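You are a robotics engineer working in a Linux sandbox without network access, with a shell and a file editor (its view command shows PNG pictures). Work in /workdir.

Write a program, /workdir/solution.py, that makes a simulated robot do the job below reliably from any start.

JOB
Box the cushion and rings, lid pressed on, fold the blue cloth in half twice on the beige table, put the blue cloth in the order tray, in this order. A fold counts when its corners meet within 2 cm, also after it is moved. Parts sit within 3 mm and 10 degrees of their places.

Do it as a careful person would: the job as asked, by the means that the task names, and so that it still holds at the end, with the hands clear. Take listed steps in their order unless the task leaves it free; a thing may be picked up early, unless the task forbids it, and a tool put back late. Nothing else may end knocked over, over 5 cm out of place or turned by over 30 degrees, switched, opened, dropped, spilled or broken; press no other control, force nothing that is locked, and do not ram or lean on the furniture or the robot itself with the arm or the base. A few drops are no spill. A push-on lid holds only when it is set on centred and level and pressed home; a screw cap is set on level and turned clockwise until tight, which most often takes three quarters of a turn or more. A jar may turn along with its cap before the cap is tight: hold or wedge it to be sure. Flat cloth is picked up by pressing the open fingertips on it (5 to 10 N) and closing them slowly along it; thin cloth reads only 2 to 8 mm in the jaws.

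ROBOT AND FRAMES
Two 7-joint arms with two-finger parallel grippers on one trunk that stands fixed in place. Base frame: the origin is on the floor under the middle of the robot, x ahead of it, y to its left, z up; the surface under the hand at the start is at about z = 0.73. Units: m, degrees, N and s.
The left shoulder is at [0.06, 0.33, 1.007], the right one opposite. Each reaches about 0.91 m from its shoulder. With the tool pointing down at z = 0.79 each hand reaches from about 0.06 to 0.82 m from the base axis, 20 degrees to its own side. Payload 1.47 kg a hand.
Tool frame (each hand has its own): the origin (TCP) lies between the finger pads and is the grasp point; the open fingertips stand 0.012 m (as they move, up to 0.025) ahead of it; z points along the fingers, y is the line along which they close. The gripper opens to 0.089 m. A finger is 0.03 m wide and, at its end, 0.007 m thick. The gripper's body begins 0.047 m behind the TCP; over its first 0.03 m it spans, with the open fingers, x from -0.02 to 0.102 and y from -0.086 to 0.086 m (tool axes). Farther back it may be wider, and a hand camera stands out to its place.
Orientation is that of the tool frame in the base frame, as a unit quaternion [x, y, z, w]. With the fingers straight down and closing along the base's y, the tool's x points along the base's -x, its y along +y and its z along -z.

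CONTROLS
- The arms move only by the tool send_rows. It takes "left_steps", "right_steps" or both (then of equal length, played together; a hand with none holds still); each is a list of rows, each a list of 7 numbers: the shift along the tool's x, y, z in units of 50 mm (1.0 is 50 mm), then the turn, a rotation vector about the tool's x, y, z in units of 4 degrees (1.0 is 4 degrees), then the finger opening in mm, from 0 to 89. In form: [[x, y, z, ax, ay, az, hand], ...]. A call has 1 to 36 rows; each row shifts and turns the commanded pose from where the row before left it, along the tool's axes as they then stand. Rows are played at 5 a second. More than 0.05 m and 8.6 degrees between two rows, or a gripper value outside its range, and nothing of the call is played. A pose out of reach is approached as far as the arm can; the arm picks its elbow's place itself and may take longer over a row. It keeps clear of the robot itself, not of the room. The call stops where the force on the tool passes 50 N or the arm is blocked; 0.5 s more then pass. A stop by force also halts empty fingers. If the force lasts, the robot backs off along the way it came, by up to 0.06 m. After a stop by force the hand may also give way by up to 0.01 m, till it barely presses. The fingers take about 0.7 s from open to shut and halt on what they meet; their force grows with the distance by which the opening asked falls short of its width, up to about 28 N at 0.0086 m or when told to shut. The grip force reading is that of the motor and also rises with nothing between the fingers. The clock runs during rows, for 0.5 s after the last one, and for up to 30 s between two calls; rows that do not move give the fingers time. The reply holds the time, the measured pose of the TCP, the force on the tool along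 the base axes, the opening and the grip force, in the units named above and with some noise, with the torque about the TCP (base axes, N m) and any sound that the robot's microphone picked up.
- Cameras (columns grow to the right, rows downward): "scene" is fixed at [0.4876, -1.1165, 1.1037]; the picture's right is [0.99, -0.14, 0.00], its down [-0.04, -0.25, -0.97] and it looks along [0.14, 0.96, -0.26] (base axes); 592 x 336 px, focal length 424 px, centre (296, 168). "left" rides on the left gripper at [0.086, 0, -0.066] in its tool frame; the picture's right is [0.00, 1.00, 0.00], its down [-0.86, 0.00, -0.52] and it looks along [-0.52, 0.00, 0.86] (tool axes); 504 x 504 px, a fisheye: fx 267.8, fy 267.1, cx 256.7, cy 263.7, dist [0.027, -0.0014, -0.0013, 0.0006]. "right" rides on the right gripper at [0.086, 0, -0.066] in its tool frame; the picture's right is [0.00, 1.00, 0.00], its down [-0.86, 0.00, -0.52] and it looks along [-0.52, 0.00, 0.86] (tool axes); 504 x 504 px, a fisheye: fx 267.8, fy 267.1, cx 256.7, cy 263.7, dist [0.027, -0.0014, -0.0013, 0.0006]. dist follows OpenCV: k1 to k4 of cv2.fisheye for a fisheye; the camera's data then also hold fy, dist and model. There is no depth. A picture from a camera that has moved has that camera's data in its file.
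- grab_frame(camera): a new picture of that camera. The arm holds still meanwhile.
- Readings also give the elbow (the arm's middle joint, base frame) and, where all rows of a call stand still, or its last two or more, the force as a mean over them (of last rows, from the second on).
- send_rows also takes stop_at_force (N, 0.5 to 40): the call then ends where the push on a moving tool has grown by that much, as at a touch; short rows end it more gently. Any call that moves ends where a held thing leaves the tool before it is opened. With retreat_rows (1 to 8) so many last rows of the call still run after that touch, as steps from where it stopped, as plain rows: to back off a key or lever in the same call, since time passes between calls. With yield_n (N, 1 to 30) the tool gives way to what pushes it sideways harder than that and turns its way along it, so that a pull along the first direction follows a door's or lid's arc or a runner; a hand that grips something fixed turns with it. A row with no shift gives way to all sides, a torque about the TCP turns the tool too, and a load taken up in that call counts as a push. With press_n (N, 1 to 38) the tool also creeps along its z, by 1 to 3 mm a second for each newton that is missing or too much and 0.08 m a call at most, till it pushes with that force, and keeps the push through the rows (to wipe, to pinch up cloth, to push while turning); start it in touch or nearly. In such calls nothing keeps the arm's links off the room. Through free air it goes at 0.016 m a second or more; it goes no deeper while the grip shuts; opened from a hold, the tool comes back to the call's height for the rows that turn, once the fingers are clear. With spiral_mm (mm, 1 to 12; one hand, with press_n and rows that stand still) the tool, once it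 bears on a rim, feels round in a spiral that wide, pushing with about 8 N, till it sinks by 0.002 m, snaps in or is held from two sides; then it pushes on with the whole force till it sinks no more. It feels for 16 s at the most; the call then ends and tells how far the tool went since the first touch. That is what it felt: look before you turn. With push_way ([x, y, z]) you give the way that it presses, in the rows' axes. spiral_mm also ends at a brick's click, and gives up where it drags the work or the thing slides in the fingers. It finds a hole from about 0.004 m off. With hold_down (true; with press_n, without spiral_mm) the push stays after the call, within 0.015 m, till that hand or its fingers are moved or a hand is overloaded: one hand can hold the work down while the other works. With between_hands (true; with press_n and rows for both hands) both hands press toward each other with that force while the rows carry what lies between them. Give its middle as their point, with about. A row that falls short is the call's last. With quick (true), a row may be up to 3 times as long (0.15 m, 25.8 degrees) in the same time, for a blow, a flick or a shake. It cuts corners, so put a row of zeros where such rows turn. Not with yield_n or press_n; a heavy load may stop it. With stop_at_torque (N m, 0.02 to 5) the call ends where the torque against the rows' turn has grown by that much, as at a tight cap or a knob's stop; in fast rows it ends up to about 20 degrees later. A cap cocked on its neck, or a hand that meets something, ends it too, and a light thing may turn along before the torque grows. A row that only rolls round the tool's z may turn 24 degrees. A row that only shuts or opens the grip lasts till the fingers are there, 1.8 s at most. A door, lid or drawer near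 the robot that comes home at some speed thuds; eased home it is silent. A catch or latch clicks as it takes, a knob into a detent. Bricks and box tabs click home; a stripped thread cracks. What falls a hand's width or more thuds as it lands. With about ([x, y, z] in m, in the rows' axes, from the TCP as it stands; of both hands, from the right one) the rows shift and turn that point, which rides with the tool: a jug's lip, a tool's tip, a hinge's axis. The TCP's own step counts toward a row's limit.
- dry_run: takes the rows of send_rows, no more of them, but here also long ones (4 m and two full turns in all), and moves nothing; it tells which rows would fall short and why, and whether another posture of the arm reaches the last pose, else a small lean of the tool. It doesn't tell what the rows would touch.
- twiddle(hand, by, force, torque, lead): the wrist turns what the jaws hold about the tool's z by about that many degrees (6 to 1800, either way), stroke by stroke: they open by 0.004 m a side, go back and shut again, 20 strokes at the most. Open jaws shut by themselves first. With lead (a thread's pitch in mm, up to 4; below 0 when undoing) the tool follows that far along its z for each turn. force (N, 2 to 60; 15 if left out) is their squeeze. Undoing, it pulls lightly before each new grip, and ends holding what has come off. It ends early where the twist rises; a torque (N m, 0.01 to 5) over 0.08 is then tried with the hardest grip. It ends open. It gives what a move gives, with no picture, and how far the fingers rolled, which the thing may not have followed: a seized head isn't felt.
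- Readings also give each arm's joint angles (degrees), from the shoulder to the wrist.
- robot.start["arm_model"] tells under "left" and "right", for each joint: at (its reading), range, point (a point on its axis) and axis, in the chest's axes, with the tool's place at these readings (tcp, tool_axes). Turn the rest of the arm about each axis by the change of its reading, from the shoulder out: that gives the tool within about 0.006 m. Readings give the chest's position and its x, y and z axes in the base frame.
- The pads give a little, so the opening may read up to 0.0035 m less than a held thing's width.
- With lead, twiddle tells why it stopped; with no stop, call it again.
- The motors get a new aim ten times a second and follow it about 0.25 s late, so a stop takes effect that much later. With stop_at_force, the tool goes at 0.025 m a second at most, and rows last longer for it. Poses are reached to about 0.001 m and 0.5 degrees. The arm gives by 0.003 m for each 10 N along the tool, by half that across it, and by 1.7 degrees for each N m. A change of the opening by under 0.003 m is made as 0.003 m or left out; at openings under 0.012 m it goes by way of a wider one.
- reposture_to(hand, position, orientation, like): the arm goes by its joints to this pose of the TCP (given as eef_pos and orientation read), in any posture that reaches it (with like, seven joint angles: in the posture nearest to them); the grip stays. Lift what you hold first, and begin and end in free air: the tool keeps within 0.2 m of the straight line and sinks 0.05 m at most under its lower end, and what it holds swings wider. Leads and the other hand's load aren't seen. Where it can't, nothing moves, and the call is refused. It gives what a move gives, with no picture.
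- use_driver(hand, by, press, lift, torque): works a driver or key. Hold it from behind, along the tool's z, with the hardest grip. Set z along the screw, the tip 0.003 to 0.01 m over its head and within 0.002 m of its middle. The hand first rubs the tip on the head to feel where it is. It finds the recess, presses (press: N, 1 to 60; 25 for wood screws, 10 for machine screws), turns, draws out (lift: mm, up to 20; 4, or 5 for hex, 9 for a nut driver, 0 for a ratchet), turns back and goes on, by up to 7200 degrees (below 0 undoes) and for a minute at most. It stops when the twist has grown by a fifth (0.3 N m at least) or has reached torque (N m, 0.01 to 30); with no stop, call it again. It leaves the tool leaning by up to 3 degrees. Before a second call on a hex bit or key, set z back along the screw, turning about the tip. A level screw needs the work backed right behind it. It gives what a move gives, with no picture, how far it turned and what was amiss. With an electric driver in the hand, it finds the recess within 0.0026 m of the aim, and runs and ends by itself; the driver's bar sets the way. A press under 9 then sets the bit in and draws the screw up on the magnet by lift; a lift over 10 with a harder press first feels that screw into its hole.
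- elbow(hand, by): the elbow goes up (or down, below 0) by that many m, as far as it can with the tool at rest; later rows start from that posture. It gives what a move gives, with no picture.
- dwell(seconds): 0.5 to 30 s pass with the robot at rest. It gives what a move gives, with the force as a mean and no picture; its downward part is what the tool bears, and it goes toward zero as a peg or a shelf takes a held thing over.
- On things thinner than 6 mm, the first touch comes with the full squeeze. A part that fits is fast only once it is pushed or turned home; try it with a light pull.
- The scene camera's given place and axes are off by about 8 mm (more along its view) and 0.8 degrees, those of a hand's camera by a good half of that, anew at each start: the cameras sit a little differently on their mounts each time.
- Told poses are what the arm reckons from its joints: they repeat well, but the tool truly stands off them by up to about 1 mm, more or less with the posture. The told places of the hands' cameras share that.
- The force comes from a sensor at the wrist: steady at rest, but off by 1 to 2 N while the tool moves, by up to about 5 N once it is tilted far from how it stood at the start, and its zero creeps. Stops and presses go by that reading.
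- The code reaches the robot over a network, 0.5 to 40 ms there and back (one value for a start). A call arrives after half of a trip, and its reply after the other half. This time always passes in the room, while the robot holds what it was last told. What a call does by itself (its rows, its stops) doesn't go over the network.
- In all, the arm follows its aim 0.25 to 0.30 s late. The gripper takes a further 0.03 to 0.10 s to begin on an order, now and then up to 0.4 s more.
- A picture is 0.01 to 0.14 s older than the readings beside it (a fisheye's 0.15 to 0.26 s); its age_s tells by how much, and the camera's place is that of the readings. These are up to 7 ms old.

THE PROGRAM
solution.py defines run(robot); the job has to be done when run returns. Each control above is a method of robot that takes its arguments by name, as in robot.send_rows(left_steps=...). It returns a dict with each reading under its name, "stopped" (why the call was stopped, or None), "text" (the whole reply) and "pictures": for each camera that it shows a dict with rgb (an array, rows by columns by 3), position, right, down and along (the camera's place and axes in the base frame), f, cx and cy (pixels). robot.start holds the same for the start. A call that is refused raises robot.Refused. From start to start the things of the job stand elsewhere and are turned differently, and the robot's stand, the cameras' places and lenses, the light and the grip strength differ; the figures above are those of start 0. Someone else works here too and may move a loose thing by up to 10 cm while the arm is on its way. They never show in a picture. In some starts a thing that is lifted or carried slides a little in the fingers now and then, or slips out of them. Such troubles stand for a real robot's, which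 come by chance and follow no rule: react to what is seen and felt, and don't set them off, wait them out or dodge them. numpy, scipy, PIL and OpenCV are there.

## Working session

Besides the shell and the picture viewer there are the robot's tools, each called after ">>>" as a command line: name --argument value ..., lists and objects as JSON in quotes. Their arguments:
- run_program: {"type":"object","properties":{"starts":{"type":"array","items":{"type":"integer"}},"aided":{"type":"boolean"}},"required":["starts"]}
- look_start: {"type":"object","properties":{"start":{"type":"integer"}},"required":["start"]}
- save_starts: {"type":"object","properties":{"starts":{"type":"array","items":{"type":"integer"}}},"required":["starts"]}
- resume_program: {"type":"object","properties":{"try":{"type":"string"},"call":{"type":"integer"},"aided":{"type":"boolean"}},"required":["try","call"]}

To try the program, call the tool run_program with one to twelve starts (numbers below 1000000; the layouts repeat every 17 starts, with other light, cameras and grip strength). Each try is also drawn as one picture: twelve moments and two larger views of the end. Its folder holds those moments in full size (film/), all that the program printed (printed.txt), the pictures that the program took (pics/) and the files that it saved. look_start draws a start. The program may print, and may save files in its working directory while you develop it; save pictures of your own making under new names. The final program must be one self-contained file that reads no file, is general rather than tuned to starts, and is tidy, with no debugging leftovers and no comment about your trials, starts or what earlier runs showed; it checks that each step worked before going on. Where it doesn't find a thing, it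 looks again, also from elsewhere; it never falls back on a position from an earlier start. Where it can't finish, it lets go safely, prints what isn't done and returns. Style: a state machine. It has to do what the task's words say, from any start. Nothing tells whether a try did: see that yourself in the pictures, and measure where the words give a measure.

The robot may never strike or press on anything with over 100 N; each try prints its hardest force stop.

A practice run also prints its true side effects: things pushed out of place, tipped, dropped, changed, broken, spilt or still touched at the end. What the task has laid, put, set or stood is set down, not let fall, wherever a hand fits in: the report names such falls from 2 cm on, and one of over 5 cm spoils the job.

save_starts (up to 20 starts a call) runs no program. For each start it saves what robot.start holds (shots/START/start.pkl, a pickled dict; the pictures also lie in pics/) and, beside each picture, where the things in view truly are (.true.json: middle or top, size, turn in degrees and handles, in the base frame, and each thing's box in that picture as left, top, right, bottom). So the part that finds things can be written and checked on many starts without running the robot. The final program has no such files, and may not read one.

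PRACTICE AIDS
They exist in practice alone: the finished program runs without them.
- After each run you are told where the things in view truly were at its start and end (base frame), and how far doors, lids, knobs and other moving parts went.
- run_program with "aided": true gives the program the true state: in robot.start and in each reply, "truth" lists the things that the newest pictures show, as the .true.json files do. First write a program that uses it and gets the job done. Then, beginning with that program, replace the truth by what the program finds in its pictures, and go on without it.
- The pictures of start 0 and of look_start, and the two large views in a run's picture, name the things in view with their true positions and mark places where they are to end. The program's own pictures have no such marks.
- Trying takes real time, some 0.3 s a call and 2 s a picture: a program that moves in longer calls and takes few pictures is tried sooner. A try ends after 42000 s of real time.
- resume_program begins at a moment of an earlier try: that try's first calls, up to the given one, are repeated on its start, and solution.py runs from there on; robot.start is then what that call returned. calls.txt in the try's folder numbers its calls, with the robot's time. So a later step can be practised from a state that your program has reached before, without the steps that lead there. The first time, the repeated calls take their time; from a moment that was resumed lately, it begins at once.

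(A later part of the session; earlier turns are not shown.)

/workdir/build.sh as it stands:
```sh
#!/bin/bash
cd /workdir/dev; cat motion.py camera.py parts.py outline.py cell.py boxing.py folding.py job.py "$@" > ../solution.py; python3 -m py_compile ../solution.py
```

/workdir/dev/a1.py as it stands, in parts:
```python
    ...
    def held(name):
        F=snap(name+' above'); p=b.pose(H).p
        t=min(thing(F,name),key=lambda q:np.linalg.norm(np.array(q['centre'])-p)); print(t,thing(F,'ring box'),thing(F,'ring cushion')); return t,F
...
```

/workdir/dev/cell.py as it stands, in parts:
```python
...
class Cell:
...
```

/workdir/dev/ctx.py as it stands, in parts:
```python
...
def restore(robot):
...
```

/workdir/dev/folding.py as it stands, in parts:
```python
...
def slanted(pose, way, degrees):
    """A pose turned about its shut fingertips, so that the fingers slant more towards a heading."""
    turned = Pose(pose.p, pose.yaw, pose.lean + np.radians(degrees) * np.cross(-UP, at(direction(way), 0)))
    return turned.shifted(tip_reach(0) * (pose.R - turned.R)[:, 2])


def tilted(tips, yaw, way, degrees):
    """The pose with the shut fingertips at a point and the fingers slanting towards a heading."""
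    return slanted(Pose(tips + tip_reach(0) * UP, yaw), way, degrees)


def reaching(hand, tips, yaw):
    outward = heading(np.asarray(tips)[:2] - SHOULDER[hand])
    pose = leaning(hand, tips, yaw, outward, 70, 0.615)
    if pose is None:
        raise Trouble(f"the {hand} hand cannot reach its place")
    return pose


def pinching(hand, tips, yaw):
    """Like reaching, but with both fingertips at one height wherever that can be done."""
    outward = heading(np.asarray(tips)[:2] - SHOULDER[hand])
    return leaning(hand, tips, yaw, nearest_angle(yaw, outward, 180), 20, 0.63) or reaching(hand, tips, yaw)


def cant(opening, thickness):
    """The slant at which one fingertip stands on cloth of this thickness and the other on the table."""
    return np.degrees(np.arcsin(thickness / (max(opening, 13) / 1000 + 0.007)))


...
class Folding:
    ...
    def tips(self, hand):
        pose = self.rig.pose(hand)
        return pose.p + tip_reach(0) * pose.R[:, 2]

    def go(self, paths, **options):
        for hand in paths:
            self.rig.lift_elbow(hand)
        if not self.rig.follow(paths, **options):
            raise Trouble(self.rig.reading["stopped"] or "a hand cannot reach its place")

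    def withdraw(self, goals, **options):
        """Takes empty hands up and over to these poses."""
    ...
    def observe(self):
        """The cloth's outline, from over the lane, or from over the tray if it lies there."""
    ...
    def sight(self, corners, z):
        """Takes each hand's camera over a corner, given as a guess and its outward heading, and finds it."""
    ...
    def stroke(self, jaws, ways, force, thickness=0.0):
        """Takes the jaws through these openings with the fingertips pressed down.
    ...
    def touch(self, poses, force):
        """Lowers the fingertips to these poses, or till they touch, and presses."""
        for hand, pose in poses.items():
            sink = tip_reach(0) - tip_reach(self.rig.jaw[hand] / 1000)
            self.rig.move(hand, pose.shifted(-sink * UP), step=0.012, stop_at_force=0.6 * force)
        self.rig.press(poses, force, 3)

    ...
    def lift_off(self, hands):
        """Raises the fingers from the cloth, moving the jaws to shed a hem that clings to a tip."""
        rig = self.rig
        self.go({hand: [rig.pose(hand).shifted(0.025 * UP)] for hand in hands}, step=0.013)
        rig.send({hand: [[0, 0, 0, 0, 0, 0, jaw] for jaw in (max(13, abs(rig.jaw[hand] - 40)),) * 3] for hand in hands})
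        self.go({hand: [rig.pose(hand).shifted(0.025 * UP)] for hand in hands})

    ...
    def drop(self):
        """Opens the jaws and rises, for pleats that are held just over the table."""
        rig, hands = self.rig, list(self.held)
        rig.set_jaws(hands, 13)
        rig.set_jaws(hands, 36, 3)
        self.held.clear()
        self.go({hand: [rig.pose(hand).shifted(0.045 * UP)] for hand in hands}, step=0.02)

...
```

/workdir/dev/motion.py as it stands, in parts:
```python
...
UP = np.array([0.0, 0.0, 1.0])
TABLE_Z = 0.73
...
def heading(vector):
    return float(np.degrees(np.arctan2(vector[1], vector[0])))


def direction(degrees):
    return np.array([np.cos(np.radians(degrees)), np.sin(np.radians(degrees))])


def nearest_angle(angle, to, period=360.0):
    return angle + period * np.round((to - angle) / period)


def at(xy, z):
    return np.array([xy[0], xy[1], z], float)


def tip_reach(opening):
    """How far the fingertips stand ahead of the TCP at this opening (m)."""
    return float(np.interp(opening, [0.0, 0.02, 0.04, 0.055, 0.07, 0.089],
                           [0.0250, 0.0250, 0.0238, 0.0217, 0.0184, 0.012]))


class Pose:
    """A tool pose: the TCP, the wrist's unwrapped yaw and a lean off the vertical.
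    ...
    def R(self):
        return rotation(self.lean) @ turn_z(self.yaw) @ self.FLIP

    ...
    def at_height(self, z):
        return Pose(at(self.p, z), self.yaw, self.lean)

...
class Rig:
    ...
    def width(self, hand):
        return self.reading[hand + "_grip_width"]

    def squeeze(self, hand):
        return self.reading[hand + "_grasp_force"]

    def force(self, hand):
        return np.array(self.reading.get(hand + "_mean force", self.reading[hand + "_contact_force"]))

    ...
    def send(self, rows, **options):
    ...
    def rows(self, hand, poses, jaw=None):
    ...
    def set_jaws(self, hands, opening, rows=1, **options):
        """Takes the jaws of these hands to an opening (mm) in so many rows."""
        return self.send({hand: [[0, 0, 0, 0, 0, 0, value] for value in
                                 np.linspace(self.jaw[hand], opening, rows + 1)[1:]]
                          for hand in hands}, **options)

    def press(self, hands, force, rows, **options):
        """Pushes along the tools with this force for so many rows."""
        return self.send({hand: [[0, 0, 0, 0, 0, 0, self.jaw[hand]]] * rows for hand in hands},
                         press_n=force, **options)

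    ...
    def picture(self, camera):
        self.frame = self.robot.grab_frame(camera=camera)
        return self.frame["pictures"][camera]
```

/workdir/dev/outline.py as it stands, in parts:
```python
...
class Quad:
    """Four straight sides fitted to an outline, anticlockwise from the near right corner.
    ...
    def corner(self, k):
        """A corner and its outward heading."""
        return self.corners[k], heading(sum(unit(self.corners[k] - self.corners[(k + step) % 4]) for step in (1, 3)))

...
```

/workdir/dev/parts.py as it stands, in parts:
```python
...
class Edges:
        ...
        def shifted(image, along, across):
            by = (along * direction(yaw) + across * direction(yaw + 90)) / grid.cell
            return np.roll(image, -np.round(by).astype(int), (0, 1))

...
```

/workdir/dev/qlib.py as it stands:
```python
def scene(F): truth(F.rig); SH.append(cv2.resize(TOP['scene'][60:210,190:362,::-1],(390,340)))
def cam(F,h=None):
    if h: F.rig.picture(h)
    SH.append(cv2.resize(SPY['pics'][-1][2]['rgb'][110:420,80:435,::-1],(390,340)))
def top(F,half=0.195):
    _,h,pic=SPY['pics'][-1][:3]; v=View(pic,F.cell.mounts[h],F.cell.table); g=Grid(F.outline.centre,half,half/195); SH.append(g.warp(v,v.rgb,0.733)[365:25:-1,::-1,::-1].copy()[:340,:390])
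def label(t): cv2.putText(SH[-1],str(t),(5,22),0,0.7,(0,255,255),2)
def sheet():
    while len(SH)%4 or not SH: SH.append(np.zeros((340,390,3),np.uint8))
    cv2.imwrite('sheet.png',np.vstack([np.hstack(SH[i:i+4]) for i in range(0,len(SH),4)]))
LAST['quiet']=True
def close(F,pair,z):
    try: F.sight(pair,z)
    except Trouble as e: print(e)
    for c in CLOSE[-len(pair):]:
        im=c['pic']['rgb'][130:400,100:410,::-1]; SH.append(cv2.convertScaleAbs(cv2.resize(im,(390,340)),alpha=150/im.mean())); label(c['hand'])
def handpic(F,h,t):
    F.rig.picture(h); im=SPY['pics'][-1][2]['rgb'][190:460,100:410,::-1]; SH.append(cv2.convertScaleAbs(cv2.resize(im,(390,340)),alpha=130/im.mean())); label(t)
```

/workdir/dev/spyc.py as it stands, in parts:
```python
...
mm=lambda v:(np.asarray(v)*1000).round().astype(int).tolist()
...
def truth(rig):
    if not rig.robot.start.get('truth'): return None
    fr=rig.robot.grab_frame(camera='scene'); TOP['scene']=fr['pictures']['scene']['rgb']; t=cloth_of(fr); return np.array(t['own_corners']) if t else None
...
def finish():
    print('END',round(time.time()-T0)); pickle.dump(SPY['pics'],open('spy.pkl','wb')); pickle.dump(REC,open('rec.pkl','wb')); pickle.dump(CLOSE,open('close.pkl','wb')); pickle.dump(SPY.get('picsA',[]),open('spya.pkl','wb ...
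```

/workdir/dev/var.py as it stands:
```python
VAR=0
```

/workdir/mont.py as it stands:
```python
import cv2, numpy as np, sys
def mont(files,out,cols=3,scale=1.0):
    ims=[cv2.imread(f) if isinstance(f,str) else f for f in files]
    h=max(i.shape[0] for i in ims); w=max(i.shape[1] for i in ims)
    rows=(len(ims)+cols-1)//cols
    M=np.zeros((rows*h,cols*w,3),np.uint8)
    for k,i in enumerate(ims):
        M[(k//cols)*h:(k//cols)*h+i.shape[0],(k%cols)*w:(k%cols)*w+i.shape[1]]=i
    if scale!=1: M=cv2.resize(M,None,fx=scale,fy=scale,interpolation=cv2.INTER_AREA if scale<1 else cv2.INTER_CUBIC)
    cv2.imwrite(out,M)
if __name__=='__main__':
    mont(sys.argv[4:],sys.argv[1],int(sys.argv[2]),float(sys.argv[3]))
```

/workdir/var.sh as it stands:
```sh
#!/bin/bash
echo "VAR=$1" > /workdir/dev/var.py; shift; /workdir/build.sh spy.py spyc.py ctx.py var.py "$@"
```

View /workdir/v/a.png

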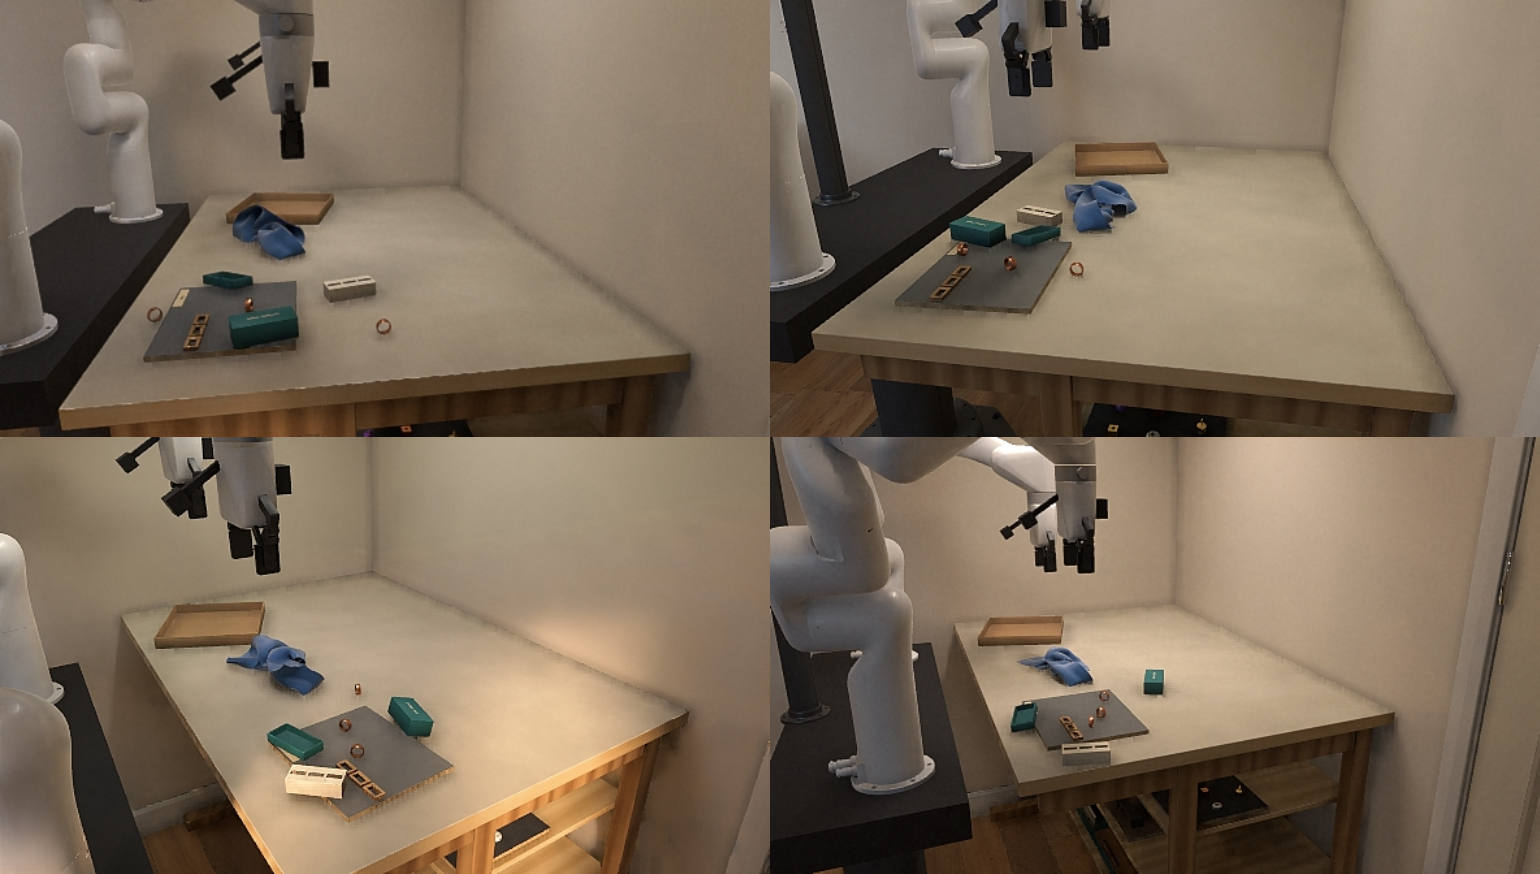

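```bash
cd /workdir; for n in 46 47 49 50 51 52 54 55 56; do echo "== $n"; grep -E "first_ (ironed|dropped)|second (pinched|dropped|ironed)|delive (final|before)|pinch l" runs/080_start$n/log.txt | awk '/first_ dropped/{buf=prev"\n"; } {if(buf!="") buf=buf $0 "\n"; prev=$0} END{printf "%s", buf}' | cut -c8- | sed 's/  */ /g' | awk '!/ironed/ || ++c%2==0' | cut -c1-95; done
```

```text
== 46
pinch l 3.6mm 2N r 2.3mm 25N
 first_ dropped 2,2,7 7,-8,1 slid 1,-2 -8,0
 first_ ironed -3,2,5 5,-7,1 slid 2,-2 -7,0
 second pinched -3,2,5 37,281,16 45,287,7 slid 0,0
pinch l 8.1mm 12N
 second dropped -5,4,6 4,24,16 12,35,24 slid -1,-1
 second ironed -7,2,4 -9,13,12 -5,14,13 slid 1,-6 XY 16 3D 20
 delive before -7,2,4 -9,13,12 -5,14,13 XY 16 3D 20
pinch l 6.0mm 6N
 delive final -3,-4,0 -17,-2,13 -18,3,14 XY 18 3D 23
== 47
pinch l 2.4mm 28N r 2.7mm 4N
 first_ dropped -1,10,5 6,-6,10 slid 1,2 2,-10
 first_ ironed -2,6,2 4,-4,7 slid 1,2 2,-11
 second pinched -2,6,2 15,283,27 2,282,16 slid 0,0
pinch l 2.7mm 28N
 second dropped -1,6,3 27,3,15 -5,54,12 slid -2,-2
 second ironed -1,5,3 29,-8,14 -5,47,9 slid -5,-15 XY 65 3D 65
pinch l 3.1mm 8N
pinch l 8.2mm 26N
pinch l 2.4mm 28N
== 49
pinch l 2.3mm 23N r 2.1mm 23N
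 first_ dropped 13,-4,-7 11,-3,4 slid -8,1 4,0
 first_ ironed 12,-4,-6 8,-2,1 slid -4,3 -2,2
 second pinched -12,4,6 16,296,6 21,286,34 slid 0,0
pinch l 5.5mm 4N
 second dropped -13,5,3 -11,43,30 -4,21,5 slid -2,-8
 second ironed -5,4,-2 -12,27,9 -7,19,1 slid -8,-8 XY 30 3D 31
 delive before -5,4,-2 -12,27,9 -7,19,1 XY 30 3D 31
pinch l 6.0mm 6N
 delive final -8,-16,3 -27,-7,5 -19,-4,-1 XY 28 3D 28
== 50
pinch l 8.8mm 26N r 8.8mm 27N
 first_ dropped 33,-3,-3 43,-2,-6 slid 1,1 0,-2
 first_ ironed -26,2,1 -8,-3,19 slid 0,3 -7,-1
 second pinched -26,2,1 5,290,39 11,284,15 slid 0,0
pinch l 4.3mm 28N
 second dropped -26,1,-2 -34,15,-2 -19,28,16 slid 1,-3
 second ironed -26,1,-2 -37,15,-2 -21,22,12 slid 3,-4 XY 40 3D 40
pinch l 2.9mm 28N
pinch l 2.9mm 28N
pinch l 2.9mm 3N
== 51
pinch l 2.4mm 28N r 2.7mm 3N
 first_ dropped 12,-1,6 20,4,13 slid 3,-4 -3,-1
 first_ ironed 6,-1,5 17,4,11 slid -12,-2 0,0
 second pinched 6,-1,5 19,279,7 12,282,10 slid 0,0
pinch l 5.9mm 13N
 second dropped 2,0,2 14,14,11 2,23,9 slid -2,-2
 second ironed 2,0,2 14,7,4 1,17,9 slid -1,-2 XY 17 3D 19
 delive before 2,0,2 14,7,4 1,17,9 XY 17 3D 19
pinch l 5.9mm 13N
 delive final 7,6,0 4,22,-2 -13,13,3 XY 22 3D 22
== 52
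pinch l 2.3mm 27N r 2.3mm 28N
 first_ dropped 2,1,7 9,-4,15 slid -2,-1 1,-3
 first_ ironed 3,-3,4 1,-3,11 slid -7,-1 1,-4
 second pinched 3,-2,4 7,279,38 9,289,18 slid 1,-1
pinch l 2.3mm 28N
 second dropped 3,-3,3 13,17,14 -3,41,21 slid 1,-2
 second ironed 3,-4,2 -1,13,6 -8,40,10 slid 1,-2 XY 45 3D 46
 delive before 3,-4,2 -1,13,6 -8,40,10 XY 45 3D 46
pinch l 4.3mm 27N
 delive final -2,3,3 -20,-9,11 -43,-37,12 XY 57 3D 58
pinch l 2.7mm 28N
pinch l 3.1mm 28N
pinch l 2.7mm 28N
pinch l 3.1mm 28N
== 54
pinch l 2.4mm 28N r 2.4mm 28N
 first_ dropped 2,14,12 -2,-4,18 slid 1,-3 2,-2
 first_ ironed -7,12,2 -7,-1,13 slid -2,-2 4,-1
 second pinched -7,12,2 -12,285,43 -18,295,12 slid 0,0
pinch l 2.7mm 28N
 second dropped -6,11,2 -4,10,16 -7,45,19 slid 0,-1
 second ironed -3,10,-1 -7,9,13 -4,41,13 slid -3,4 XY 41 3D 43
 delive before -3,10,-1 -7,9,13 -4,41,13 XY 41 3D 43
pinch l 4.3mm 6N
 delive final -6,11,2 -8,11,17 -38,23,13 XY 44 3D 46
pinch l 4.3mm 5N
pinch l 4.9mm 18N
pinch l 2.7mm 28N
pinch l 2.4mm 28N r 0.0mm 22N
pinch l 2.7mm 28N r 0.0mm 23N
pinch l 5.1mm 5N r 0.0mm 21N
== 55
pinch l 2.4mm 28N r 2.0mm 28N
 first_ dropped 11,5,-2 24,-13,-9 slid -4,0 3,-2
 first_ ironed 4,4,2 22,-11,-9 slid -5,0 1,-2
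 second pinched 4,4,2 7,274,19 -6,287,5 slid 0,0
pinch l 8.0mm 16N
 second dropped 2,3,3 6,33,10 -6,34,19 slid 1,-1
 second ironed 1,3,3 6,21,16 -12,23,3 slid 3,-3 XY 26 3D 27
 delive before 1,3,3 6,21,16 -12,23,3 XY 26 3D 27
pinch l 6.8mm 12N
 delive final -4,1,2 -22,13,14 -31,-3,4 XY 31 3D 31
== 56
pinch l 2.4mm 28N r 3.2mm 2N
 first_ dropped 14,2,11 3,-2,2 slid -2,-3 -1,-4
 first_ ironed 8,2,12 3,-1,2 slid -13,-2 -1,-4
 second pinched 8,2,12 31,286,19 35,291,3 slid 0,-2
pinch l 2.0mm 28N
 second dropped 6,2,12 0,31,12 -3,45,10 slid 0,-4
 second ironed 4,3,11 -4,31,8 -12,45,2 slid 8,-25 XY 47 3D 47
 delive before 4,3,11 -4,31,8 -12,45,2 XY 47 3D 47
pinch l 6.8mm 10N
 delive final -6,4,7 -33,0,6 -52,-6,1 XY 52 3D 52
pinch l 2.0mm 28N
pinch l 3.2mm 13N
pinch l 0.0mm 22N
pinch l 3.2mm 12N
```

```bash
cd /workdir; python3 dev/mkctx.py; for n in 52 54 57 47; do grep -B3 -A3 "^second fold" runs/080_start$n/log.txt | head -7 | cut -c1-110; done; head -3 runs/080_start52/calls.txt; awk '$0 ~ /43[0-9]\.[0-9]|44[0-9]\.[0-9]/' runs/080_start52/calls.txt | head -20 | cut -c1-120
```

```text
37
size up
 428.1 begin
 433.4 observe top6 cover 0.55 true [11, 304, 6, 304] quad [156, 319, 157, 307] flaw 8
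second fold
 433.4 begin
 439.1 sight right 0,1 -1,4
 439.1 sight right 2,0 -1,3
size up
 567.0 begin
 572.5 observe top9 cover 0.55 true [14, 311, 15, 298] quad [155, 321, 157, 310] flaw 14
second fold
 572.5 begin
 578.6 sight right -2,3 5,4
 578.6 sight right -4,1 3,-11
size up
 527.0 begin
 532.2 observe top9 cover 0.55 true [302, 19, 303, 17] quad [151, 322, 161, 308] flaw 6
second fold
 532.2 begin
 540.5 sight right 2,1 -16,-2
 540.5 sight right 0,-1 -13,-6
size up
 437.9 begin
 443.3 observe top6 cover 0.54 true [9, 309, 7, 299] quad [156, 320, 153, 307] flaw 7
second fold
 443.3 begin
 451.5 sight right -1,1 -5,5
 451.5 sight right -5,6 -3,0
1 5.6 s send_rows
2 6.7 s send_rows
3 6.7 s grab_frame
268 430.0 s send_rows
269 433.4 s send_rows
270 433.4 s grab_frame
271 434.6 s elbow
272 439.1 s send_rows
273 439.1 s grab_frame
274 439.2 s grab_frame
275 440.0 s send_rows
276 444.0 s send_rows
277 446.1 s reposture_to
278 446.2 s grab_frame
```

```bash
cd /workdir; cat > dev/mlib.py <<'E'
def tippic(F,h,t,w=200,hh=170):
    F.rig.picture(h); im=SPY['pics'][-1][2]['rgb'][400-hh:400,257-w//2:257+w//2,::-1]
    SH.append(cv2.convertScaleAbs(cv2.resize(im,(390,340),interpolation=cv2.INTER_CUBIC),alpha=140/im.mean())); label(t)
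def note(F,h,t):
    rig=F.rig; p=rig.pose(h); w=rig.width(h); M=p.R.T@np.array(rig.reading[h+'_moment']); f=p.R.T@rig.force(h)
    tip=p.p+tip_reach(w)*p.R[:,2]
    print(f"       {t} w{w*1000:.1f} G{rig.squeeze(h):.0f} z{(tip[2]-TABLE_Z)*1000:.1f} cant{np.degrees(np.arcsin(p.R[2,1])):.1f} Fy{f[1]:.1f} Fz{f[2]:.1f} arm{-M[0]/min(f[2],-1)*1000:.0f}")
def stepstroke(F,h,jaws,way,force,thickness):
    rig=F.rig; start,first,poses=rig.pose(h),rig.jaw[h],[]
    for jaw in jaws:
        pose=start.shifted((tip_reach(first/1000)-tip_reach(jaw/1000))*start.R[:,2])
        if way is not None:
            pose=slanted(pose,way,cant(jaw,thickness)-cant(first,thickness)).shifted(abs(jaw-first)/2000*at(direction(way),0))
        poses.append(pose)
    rig.send({h:[[*row[:6],jaw] for row,jaw in zip(rig.rows(h,poses),jaws)]},press_n=force,hold_down=True)
E
cat > dev/m1.py <<'E'
def run(robot):
    job=restore(robot); F=job.folding; rig=F.rig
    try:
        F.outline=F.observe(); Q=Quad(F.outline)
        C=F.sight({"left":Q.corner(3),"right":Q.corner(0)},0.736)
        for h,o,t in (("left","right",0.0054),("right","left",0.0)):
            F.withdraw({o:Cell.PARK[o]})
            way=heading(C[o]-C[h]); inward=direction(way+90*F.SIDE[h]); op=0.048
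            xy=C[h]+0.028*inward+(0.038-op/2)*direction(way); yaw=nearest_angle(way+90,0 if h=='left' else 360,180)
            down=slanted(pinching(h,at(xy,TABLE_Z+0.001),yaw),way,cant(48,0.0054))
            F.go({h:[reaching(h,at(xy,F.CLEAR_Z),yaw),down.shifted(0.04*UP)]},jaw=48)
            F.touch({h:down},10); note(F,h,'touch'); rig.press([h],10,4,yield_n=1); note(F,h,'level'); tippic(F,h,'48')
            for js in ([44,40,36],[32,28],[24,20],[16,13],[0,0]):
                stepstroke(F,h,js,way,10,t); note(F,h,js[-1]); tippic(F,h,js[-1])
            F.go({h:[rig.pose(h).shifted(0.015*UP)]},step=0.008,rest=1); note(F,h,'up'); tippic(F,h,'up')
            F.go({h:[rig.pose(h).shifted(0.03*UP+0.01*at(direction(way),0))]},step=0.008,rest=1); note(F,h,'up'); tippic(F,h,'up2')
            F.go({h:[rig.pose(h).shifted(-0.038*UP-0.01*at(direction(way),0))]},step=0.008,rest=1)
            F.held[h]=0; F.drop()
    except Trouble as e: print('TROUBLE',e)
    finally: sheet(); finish()
E
./var.sh 0 qlib.py mlib.py m1.py
```

```text
(no output)
```

>>> resume_program --try "080_start52" --call 270 --aided true

```text
start 52: the program ran to its end; ended at 510 s after 61 calls; force stops 0; side effects: none; picture: runs/081_start52/film.png
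truly, at the start (base frame, m): ring box middle [0.389, -0.129, 0.746], turned -106.0 degrees; ring cushion middle [0.358, -0.028, 0.742], turned -17.0 degrees; copper ring middle [0.392, -0.258, 0.75], turned -29.0 degrees; copper ring middle [0.292, -0.219, 0.75], turned -93.0 degrees; copper ring middle [0.496, -0.242, 0.741], turned 1.0 degrees; ring box lid middle [0.288, -0.15, 0.754], turned -17.0 degrees; blue cloth middle [0.454, 0.051, 0.746], its own corners [[0.51, -0.028, 0.731], [0.457, 0.06, 0.731], [0.365, 0.16, 0.731], [0.518, 0.037, 0.731]], 28% lying open; beige table top [0.596, 0.102, 0.73], turned 90.0 degrees; order tray top [0.419, 0.434, 0.734], turned -73.0 degrees; grey work board middle [0.361, -0.256, 0.737], turned -87.0 degrees; order tray middle [0.419, 0.434, 0.744], turned -73.0 degrees
truly, at the end (base frame, m): ring box middle [0.574, -0.3, 0.738], turned -178.0 degrees; ring box lid middle [0.574, -0.3, 0.762], turned 2.0 degrees; blue cloth middle [0.397, 0.075, 0.734], its own corners [[0.321, 0.23, 0.734], [0.322, -0.05, 0.735], [0.325, -0.055, 0.731], [0.329, 0.181, 0.733]], 48% lying open; beige table top [0.596, 0.102, 0.73], turned 90.0 degrees; order tray top [0.419, 0.434, 0.734], turned -73.0 degrees; grey work board middle [0.358, -0.261, 0.737], turned -86.0 degrees; order tray middle [0.419, 0.434, 0.744], turned -73.0 degrees; black work board middle [0.636, -0.193, 0.516], turned -90.0 degrees
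```

```bash
cd /workdir; tail -n +3 runs/081_*/log.txt | cut -c1-120; rm -f v/a.png; cp runs/081_*/sheet.png v/a.png
```

```text
 435.6 observe top1 cover 0.55 true [11, 304, 6, 304] quad [156, 319, 158, 308] flaw 8
       touch w47.6 G0 z3.0 cant-5.7 Fy1.3 Fz-9.5 arm-8
       level w48.0 G0 z2.6 cant-4.2 Fy1.1 Fz-8.6 arm-22
       36 w35.9 G0 z8.5 cant-6.1 Fy-0.1 Fz-0.6 arm-29
       28 w27.7 G0 z4.4 cant-7.9 Fy-0.3 Fz-2.5 arm-19
       20 w17.9 G0 z2.7 cant-10.3 Fy-0.3 Fz-5.4 arm-13
       13 w12.1 G0 z2.0 cant-14.6 Fy-0.7 Fz-5.7 arm-16
       0 w1.6 G28 z1.7 cant-14.8 Fy-1.1 Fz-5.3 arm-22
       up w1.6 G28 z15.0 cant-14.7 Fy-0.2 Fz-0.5 arm-68
       up w1.6 G27 z45.0 cant-14.7 Fy-0.2 Fz-0.5 arm-78
       touch w48.8 G3 z2.6 cant5.4 Fy-1.7 Fz-9.8 arm35
       level w48.4 G2 z2.1 cant4.6 Fy-1.5 Fz-8.9 arm38
       36 w36.7 G3 z2.0 cant4.1 Fy-4.2 Fz-8.5 arm31
       28 w27.7 G2 z1.7 cant4.4 Fy-4.8 Fz-9.8 arm24
       20 w18.7 G0 z1.1 cant4.8 Fy-2.8 Fz-8.9 arm14
       13 w12.5 G1 z0.9 cant5.0 Fy-1.3 Fz-9.7 arm-1
       0 w3.5 G28 z1.2 cant5.0 Fy-1.1 Fz-7.4 arm-7
       up w3.5 G28 z12.8 cant4.9 Fy-0.1 Fz-0.2 arm-2
       up w3.5 G28 z43.3 cant4.9 Fy-0.3 Fz-0.1 arm-31
END 1189
```

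View /workdir/v/a.png

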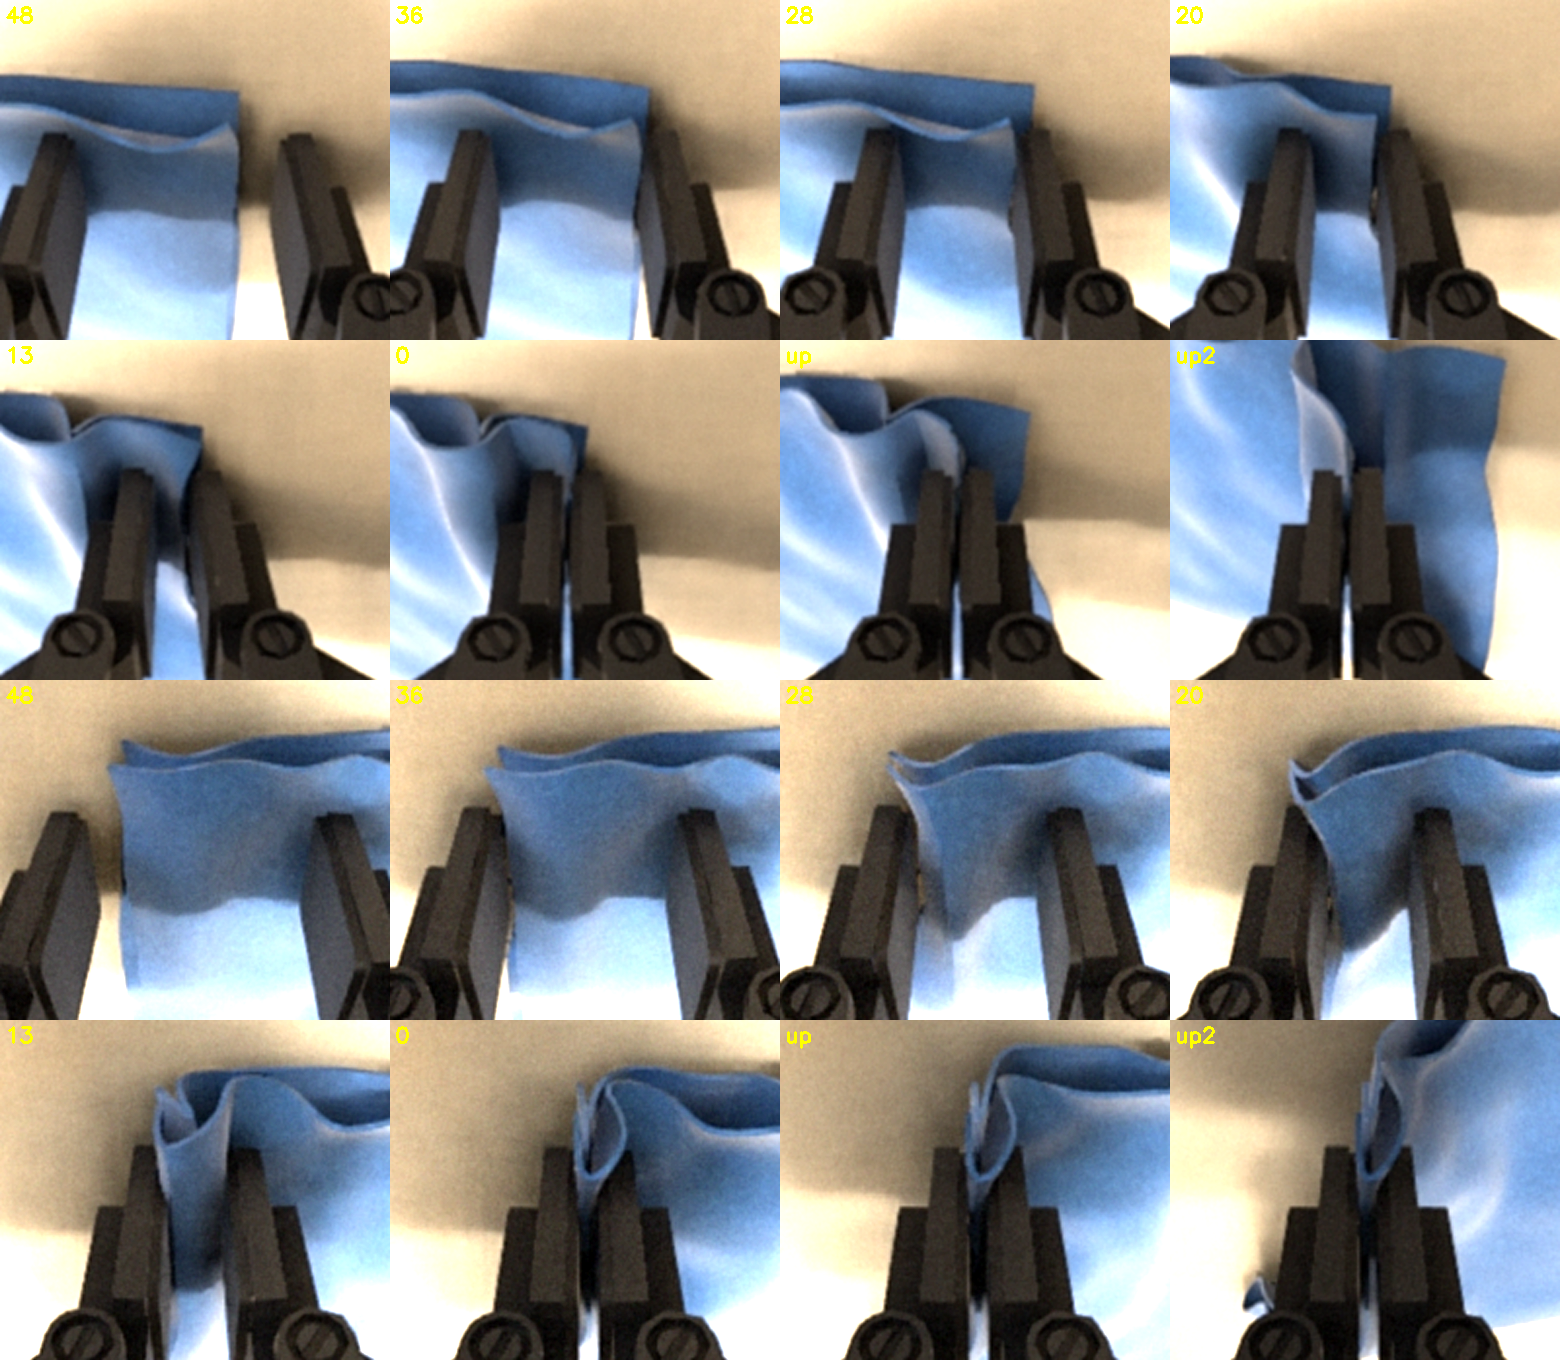

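```bash
cd /workdir
cat > dev/m2.py <<'E'
def run(robot):
    job=restore(robot); F=job.folding; rig=F.rig
    try:
        T=truth(rig); o=np.argsort(T[:,1]); C={'right':T[o[:2],:2].mean(0),'left':T[o[2:],:2].mean(0)}
        for (h,o),(f,t,force,inset) in zip((("left","right"),("right","left")),VAR):
            F.withdraw({o:Cell.PARK[o]})
            way=heading(C[o]-C[h]); inward=direction(way+90*F.SIDE[h]); op=f+10
            xy=C[h]+inset/1000*inward+(f-op/2)/1000*direction(way); yaw=nearest_angle(way+90,0 if h=='left' else 360,180)
            down=slanted(pinching(h,at(xy,TABLE_Z+0.001),yaw),way,cant(op,t/1000))
            F.go({h:[reaching(h,at(xy,F.CLEAR_Z),yaw),down.shifted(0.03*UP)]},jaw=op)
            F.touch({h:down},force); note(F,h,'touch'); tippic(F,h,f'f{f} t{t} F{force}')
            js=[*np.linspace(op,13,round((op-13)/4)+1)[1:]]
            F.stroke(js,{h:way},force,t/1000); note(F,h,13); tippic(F,h,13)
            F.stroke([0,0],{h:way},force,t/1000); note(F,h,0); tippic(F,h,0)
            F.go({h:[rig.pose(h).shifted(0.04*UP+0.01*at(direction(way),0))]},step=0.008,rest=1); note(F,h,'up'); tippic(F,h,'up')
            if h=='left':
                F.go({h:[rig.pose(h).shifted(-0.033*UP-0.01*at(direction(way),0))]},step=0.012,rest=1)
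                F.held[h]=0; F.drop()
    except Trouble as e: print('TROUBLE',e)
    finally: sheet(); finish()
E
cat > sh2.sh <<'E'
#!/bin/bash
cd /workdir; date; F=""; for n in "$@"; do tail -q -n +3 runs/${n}_start*/log.txt | cut -c8-130; F="$F $(ls runs/${n}_*/sheet.png)"; done; rm -f v/a.png; python3 mont.py v/a.png 1 ${S:-0.75} $F
E
chmod +x sh2.sh; ./var.sh "[(16,2.2,12,28),(22,2.2,12,28)]" qlib.py mlib.py m2.py
```

```text
(no output)
```

>>> resume_program --try "080_start52" --call 270 --aided true

```text
start 52: the program ran to its end; ended at 481 s after 33 calls; force stops 0; side effects: care cloth is still touched; picture: runs/082_start52/film.png
truly, at the start (base frame, m): ring box middle [0.389, -0.129, 0.746], turned -106.0 degrees; ring cushion middle [0.358, -0.028, 0.742], turned -17.0 degrees; copper ring middle [0.392, -0.258, 0.75], turned -29.0 degrees; copper ring middle [0.292, -0.219, 0.75], turned -93.0 degrees; copper ring middle [0.496, -0.242, 0.741], turned 1.0 degrees; ring box lid middle [0.288, -0.15, 0.754], turned -17.0 degrees; blue cloth middle [0.454, 0.051, 0.746], its own corners [[0.51, -0.028, 0.731], [0.457, 0.06, 0.731], [0.365, 0.16, 0.731], [0.518, 0.037, 0.731]], 28% lying open; beige table top [0.596, 0.102, 0.73], turned 90.0 degrees; order tray top [0.419, 0.434, 0.734], turned -73.0 degrees; grey work board middle [0.361, -0.256, 0.737], turned -87.0 degrees; order tray middle [0.419, 0.434, 0.744], turned -73.0 degrees
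truly, at the end (base frame, m): ring box middle [0.574, -0.3, 0.738], turned -178.0 degrees; ring box lid middle [0.574, -0.3, 0.762], turned 2.0 degrees; blue cloth middle [0.396, 0.081, 0.739], its own corners [[0.322, 0.232, 0.736], [0.329, -0.052, 0.767], [0.34, -0.043, 0.781], [0.326, 0.229, 0.744]], 45% lying open; beige table top [0.596, 0.102, 0.73], turned 90.0 degrees; order tray top [0.419, 0.434, 0.734], turned -73.0 degrees; grey work board middle [0.358, -0.261, 0.737], turned -86.0 degrees; order tray middle [0.419, 0.434, 0.744], turned -73.0 degrees; black work board middle [0.636, -0.193, 0.516], turned -90.0 degrees
```

```bash
cd /workdir; ./var.sh "[(24,2.2,12,28),(30,2.2,12,28)]" qlib.py mlib.py m2.py
```

```text
(no output)
```

>>> resume_program --try "080_start52" --call 270 --aided true

```text
start 52: the program ran to its end; ended at 477 s after 31 calls; force stops 0; side effects: care cloth is still touched; picture: runs/083_start52/film.png
truly, at the start (base frame, m): ring box middle [0.389, -0.129, 0.746], turned -106.0 degrees; ring cushion middle [0.358, -0.028, 0.742], turned -17.0 degrees; copper ring middle [0.392, -0.258, 0.75], turned -29.0 degrees; copper ring middle [0.292, -0.219, 0.75], turned -93.0 degrees; copper ring middle [0.496, -0.242, 0.741], turned 1.0 degrees; ring box lid middle [0.288, -0.15, 0.754], turned -17.0 degrees; blue cloth middle [0.454, 0.051, 0.746], its own corners [[0.51, -0.028, 0.731], [0.457, 0.06, 0.731], [0.365, 0.16, 0.731], [0.518, 0.037, 0.731]], 28% lying open; beige table top [0.596, 0.102, 0.73], turned 90.0 degrees; order tray top [0.419, 0.434, 0.734], turned -73.0 degrees; grey work board middle [0.361, -0.256, 0.737], turned -87.0 degrees; order tray middle [0.419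, 0.434, 0.744], turned -73.0 degrees
truly, at the end (base frame, m): ring box middle [0.574, -0.3, 0.738], turned -178.0 degrees; ring box lid middle [0.574, -0.3, 0.762], turned 2.0 degrees; blue cloth middle [0.398, 0.082, 0.737], its own corners [[0.321, 0.226, 0.735], [0.332, -0.038, 0.771], [0.335, -0.041, 0.78], [0.319, 0.225, 0.737]], 45% lying open; beige table top [0.596, 0.102, 0.73], turned 90.0 degrees; order tray top [0.419, 0.434, 0.734], turned -73.0 degrees; grey work board middle [0.358, -0.261, 0.737], turned -86.0 degrees; order tray middle [0.419, 0.434, 0.744], turned -73.0 degrees; black work board middle [0.636, -0.193, 0.516], turned -90.0 degrees
```

```bash
cd /workdir; ./sh2.sh 082 083
```

```text
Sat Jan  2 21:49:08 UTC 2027
touch w25.7 G0 z1.5 cant-3.9 Fy0.4 Fz-12.6 arm5
13 w13.3 G4 z1.3 cant-6.5 Fy-0.0 Fz-10.0 arm-6
0 w4.3 G5 z1.8 cant-6.7 Fy0.2 Fz-11.4 arm-2
up w2.0 G28 z39.2 cant-6.5 Fy-0.1 Fz-0.6 arm-39
touch w32.0 G1 z1.5 cant3.2 Fy-1.4 Fz-11.8 arm5
13 w12.5 G2 z1.1 cant6.7 Fy-2.6 Fz-13.7 arm1
0 w4.7 G8 z1.5 cant6.8 Fy-0.8 Fz-11.5 arm-9
up w4.3 G7 z36.6 cant6.3 Fy-0.3 Fz-0.2 arm-31

touch w33.5 G0 z1.8 cant-3.4 Fy1.0 Fz-10.5 arm1
13 w12.1 G1 z1.0 cant-6.2 Fy3.8 Fz-23.2 arm-14
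0 w5.9 G10 z1.1 cant-6.7 Fy-0.2 Fz-5.3 arm4
up w5.1 G28 z40.7 cant-6.7 Fy-0.3 Fz-0.8 arm-19
touch w40.6 G3 z1.3 cant2.4 Fy-2.0 Fz-12.2 arm15
13 w12.1 G1 z1.3 cant6.5 Fy-3.1 Fz-14.2 arm10
0 w5.9 G12 z1.1 cant6.8 Fy-1.0 Fz-9.5 arm-4
up w4.7 G28 z36.3 cant6.3 Fy-0.4 Fz0.2 arm-50
```

View /workdir/v/a.png

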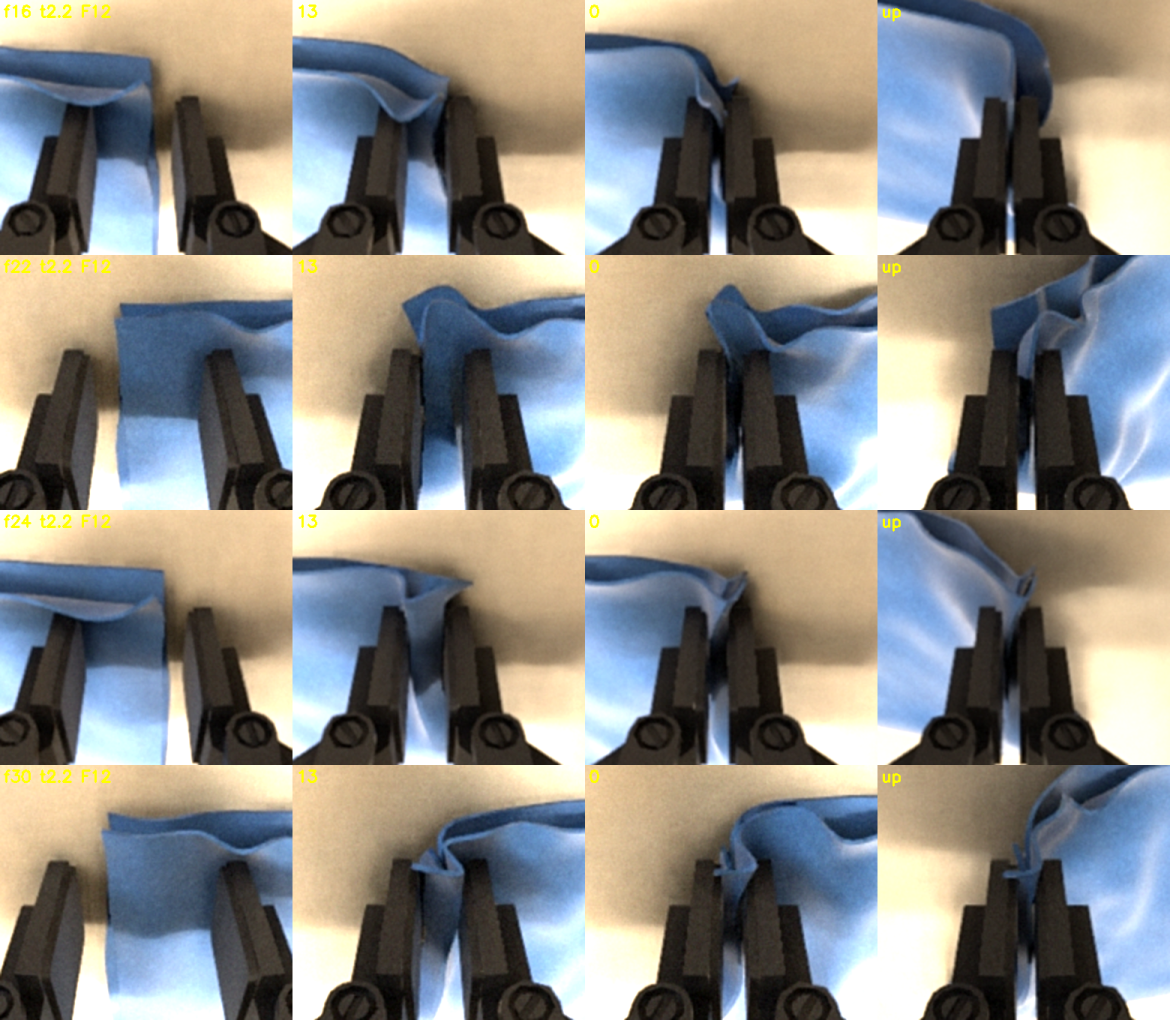

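```bash
cd /workdir
cat >> dev/mlib.py <<'E'
def offs(F,t):
    C=truth(F.rig); o=LAST['order']; d=[','.join(map(str,mm(C[k]-C[o[0]]))) for k in o[1:]]
    print('       '+t,*d,'L1',mm(C[o[0]]-LAST['T0'][o[0]])[:2],'XY',mm(max(np.linalg.norm((a-b)[:2]) for a in C for b in C)),'3D',mm(max(np.linalg.norm(a-b) for a in C for b in C)))
def strip_corners(F):
    T=truth(F.rig); o=np.argsort(T[:,1]); r=sorted(o[:2],key=lambda i:T[i,2]); LAST['order']=[r[0],r[1]]+sorted(o[2:],key=lambda i:(i-r[0])%2); LAST['T0']=T
    return {'right':T[o[:2],:2].mean(0),'left':T[o[2:],:2].mean(0)}
E
cat > dev/m3.py <<'E'
def run(robot):
    job=restore(robot); F=job.folding; rig=F.rig; h='left'; f,inset,slant,spare,top=VAR; t=0.0022
    try:
        C=strip_corners(F); offs(F,'start'); F.withdraw({'right':Cell.PARK['right']})
        way=heading(C['right']-C[h]); ahead=direction(way); inward=direction(way+90); op=f+10
        xy=C[h]+inset/1000*inward+(f-op/2)/1000*ahead; yaw=nearest_angle(way+90,0,180)
        down=slanted(pinching(h,at(xy,TABLE_Z+0.001),yaw),way,cant(op,t))
        F.go({h:[reaching(h,at(xy,F.CLEAR_Z),yaw),down.shifted(0.03*UP)]},jaw=op)
        F.touch({h:down},12); F.stroke([*np.linspace(op,13,round((op-13)/4)+1)[1:],0,0],{h:way},12,t)
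        F.go({h:[rig.pose(h).shifted(0.015*UP)]},step=0.008,rest=1); note(F,h,'up'); F.held[h]=0
        taken=F.tips(h)[:2]; end=C['right']+inset/1000*inward; goal=end-(f+spare)/1000*ahead
        def st(s,z): return slanted(reaching(h,at(taken+s*(goal-taken),TABLE_Z+z),yaw),way+180,s*slant)
        F.go({h:[st(*p) for p in ((0.12,0.05),(0.3,0.09),(0.5,0.112))]},step=0.018,rest=2); tippic(F,h,'mid',260,220)
        F.go({h:[st(*p) for p in ((0.72,0.093),(0.9,0.052),(1,0.028),(1,top/1000))]},step=0.018,rest=2); tippic(F,h,'landed'); offs(F,'landed')
        rig.set_jaws([h],13); rig.set_jaws([h],36,3); tippic(F,h,'open'); F.held.clear()
        F.go({h:[rig.pose(h).shifted(0.045*UP)]},step=0.02); offs(F,'dropped')
        down=tilted(at(end-0.078*ahead,TABLE_Z+0.001),yaw,way,5)
        F.go({h:[rig.pose(h).at_height(down.p[2]+0.05),down.shifted(0.05*UP)]},jaw=13,step=0.03)
        F.touch({h:down},4); note(F,h,'pin'); tippic(F,h,'pin',260,220)
        for js in ([21,29,37,45],[52,59,66],[74,82,89]):
            F.stroke(js,{h:way},4); note(F,h,js[-1]); tippic(F,h,js[-1],260,220)
        F.lift_off([h]); offs(F,'ironed')
        F.go({h:[Pose(at(end+0.005*inward,TABLE_Z+0.05),yaw)]},jaw=89,rest=2); tippic(F,h,'after')
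    except Trouble as e: print('TROUBLE',e)
    finally: sheet(); finish()
E
./var.sh "(30,28,20,0,18)" qlib.py mlib.py m3.py
```

```text
(no output)
```

>>> resume_program --try "080_start52" --call 270 --aided true

```text
start 52: the program ran to its end; ended at 475 s after 37 calls; force stops 0; side effects: none; picture: runs/084_start52/film.png
truly, at the start (base frame, m): ring box middle [0.389, -0.129, 0.746], turned -106.0 degrees; ring cushion middle [0.358, -0.028, 0.742], turned -17.0 degrees; copper ring middle [0.392, -0.258, 0.75], turned -29.0 degrees; copper ring middle [0.292, -0.219, 0.75], turned -93.0 degrees; copper ring middle [0.496, -0.242, 0.741], turned 1.0 degrees; ring box lid middle [0.288, -0.15, 0.754], turned -17.0 degrees; blue cloth middle [0.454, 0.051, 0.746], its own corners [[0.51, -0.028, 0.731], [0.457, 0.06, 0.731], [0.365, 0.16, 0.731], [0.518, 0.037, 0.731]], 28% lying open; beige table top [0.596, 0.102, 0.73], turned 90.0 degrees; order tray top [0.419, 0.434, 0.734], turned -73.0 degrees; grey work board middle [0.361, -0.256, 0.737], turned -87.0 degrees; order tray middle [0.419, 0.434, 0.744], turned -73.0 degrees
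truly, at the end (base frame, m): ring box middle [0.574, -0.3, 0.738], turned -178.0 degrees; ring box lid middle [0.574, -0.3, 0.762], turned 2.0 degrees; blue cloth middle [0.399, -0.007, 0.735], its own corners [[0.328, -0.079, 0.748], [0.327, -0.082, 0.731], [0.33, -0.084, 0.733], [0.33, -0.083, 0.738]], 26% lying open; beige table top [0.596, 0.102, 0.73], turned 90.0 degrees; order tray top [0.419, 0.434, 0.734], turned -73.0 degrees; grey work board middle [0.358, -0.261, 0.737], turned -86.0 degrees; black work board middle [0.636, -0.193, 0.516], turned -90.0 degrees; brass cube middle [0.574, -0.348, 0.521], turned -90.0 degrees
```

```bash
cd /workdir; ./var.sh "(26,45,35,0,20)" qlib.py mlib.py m3.py
```

```text
(no output)
```

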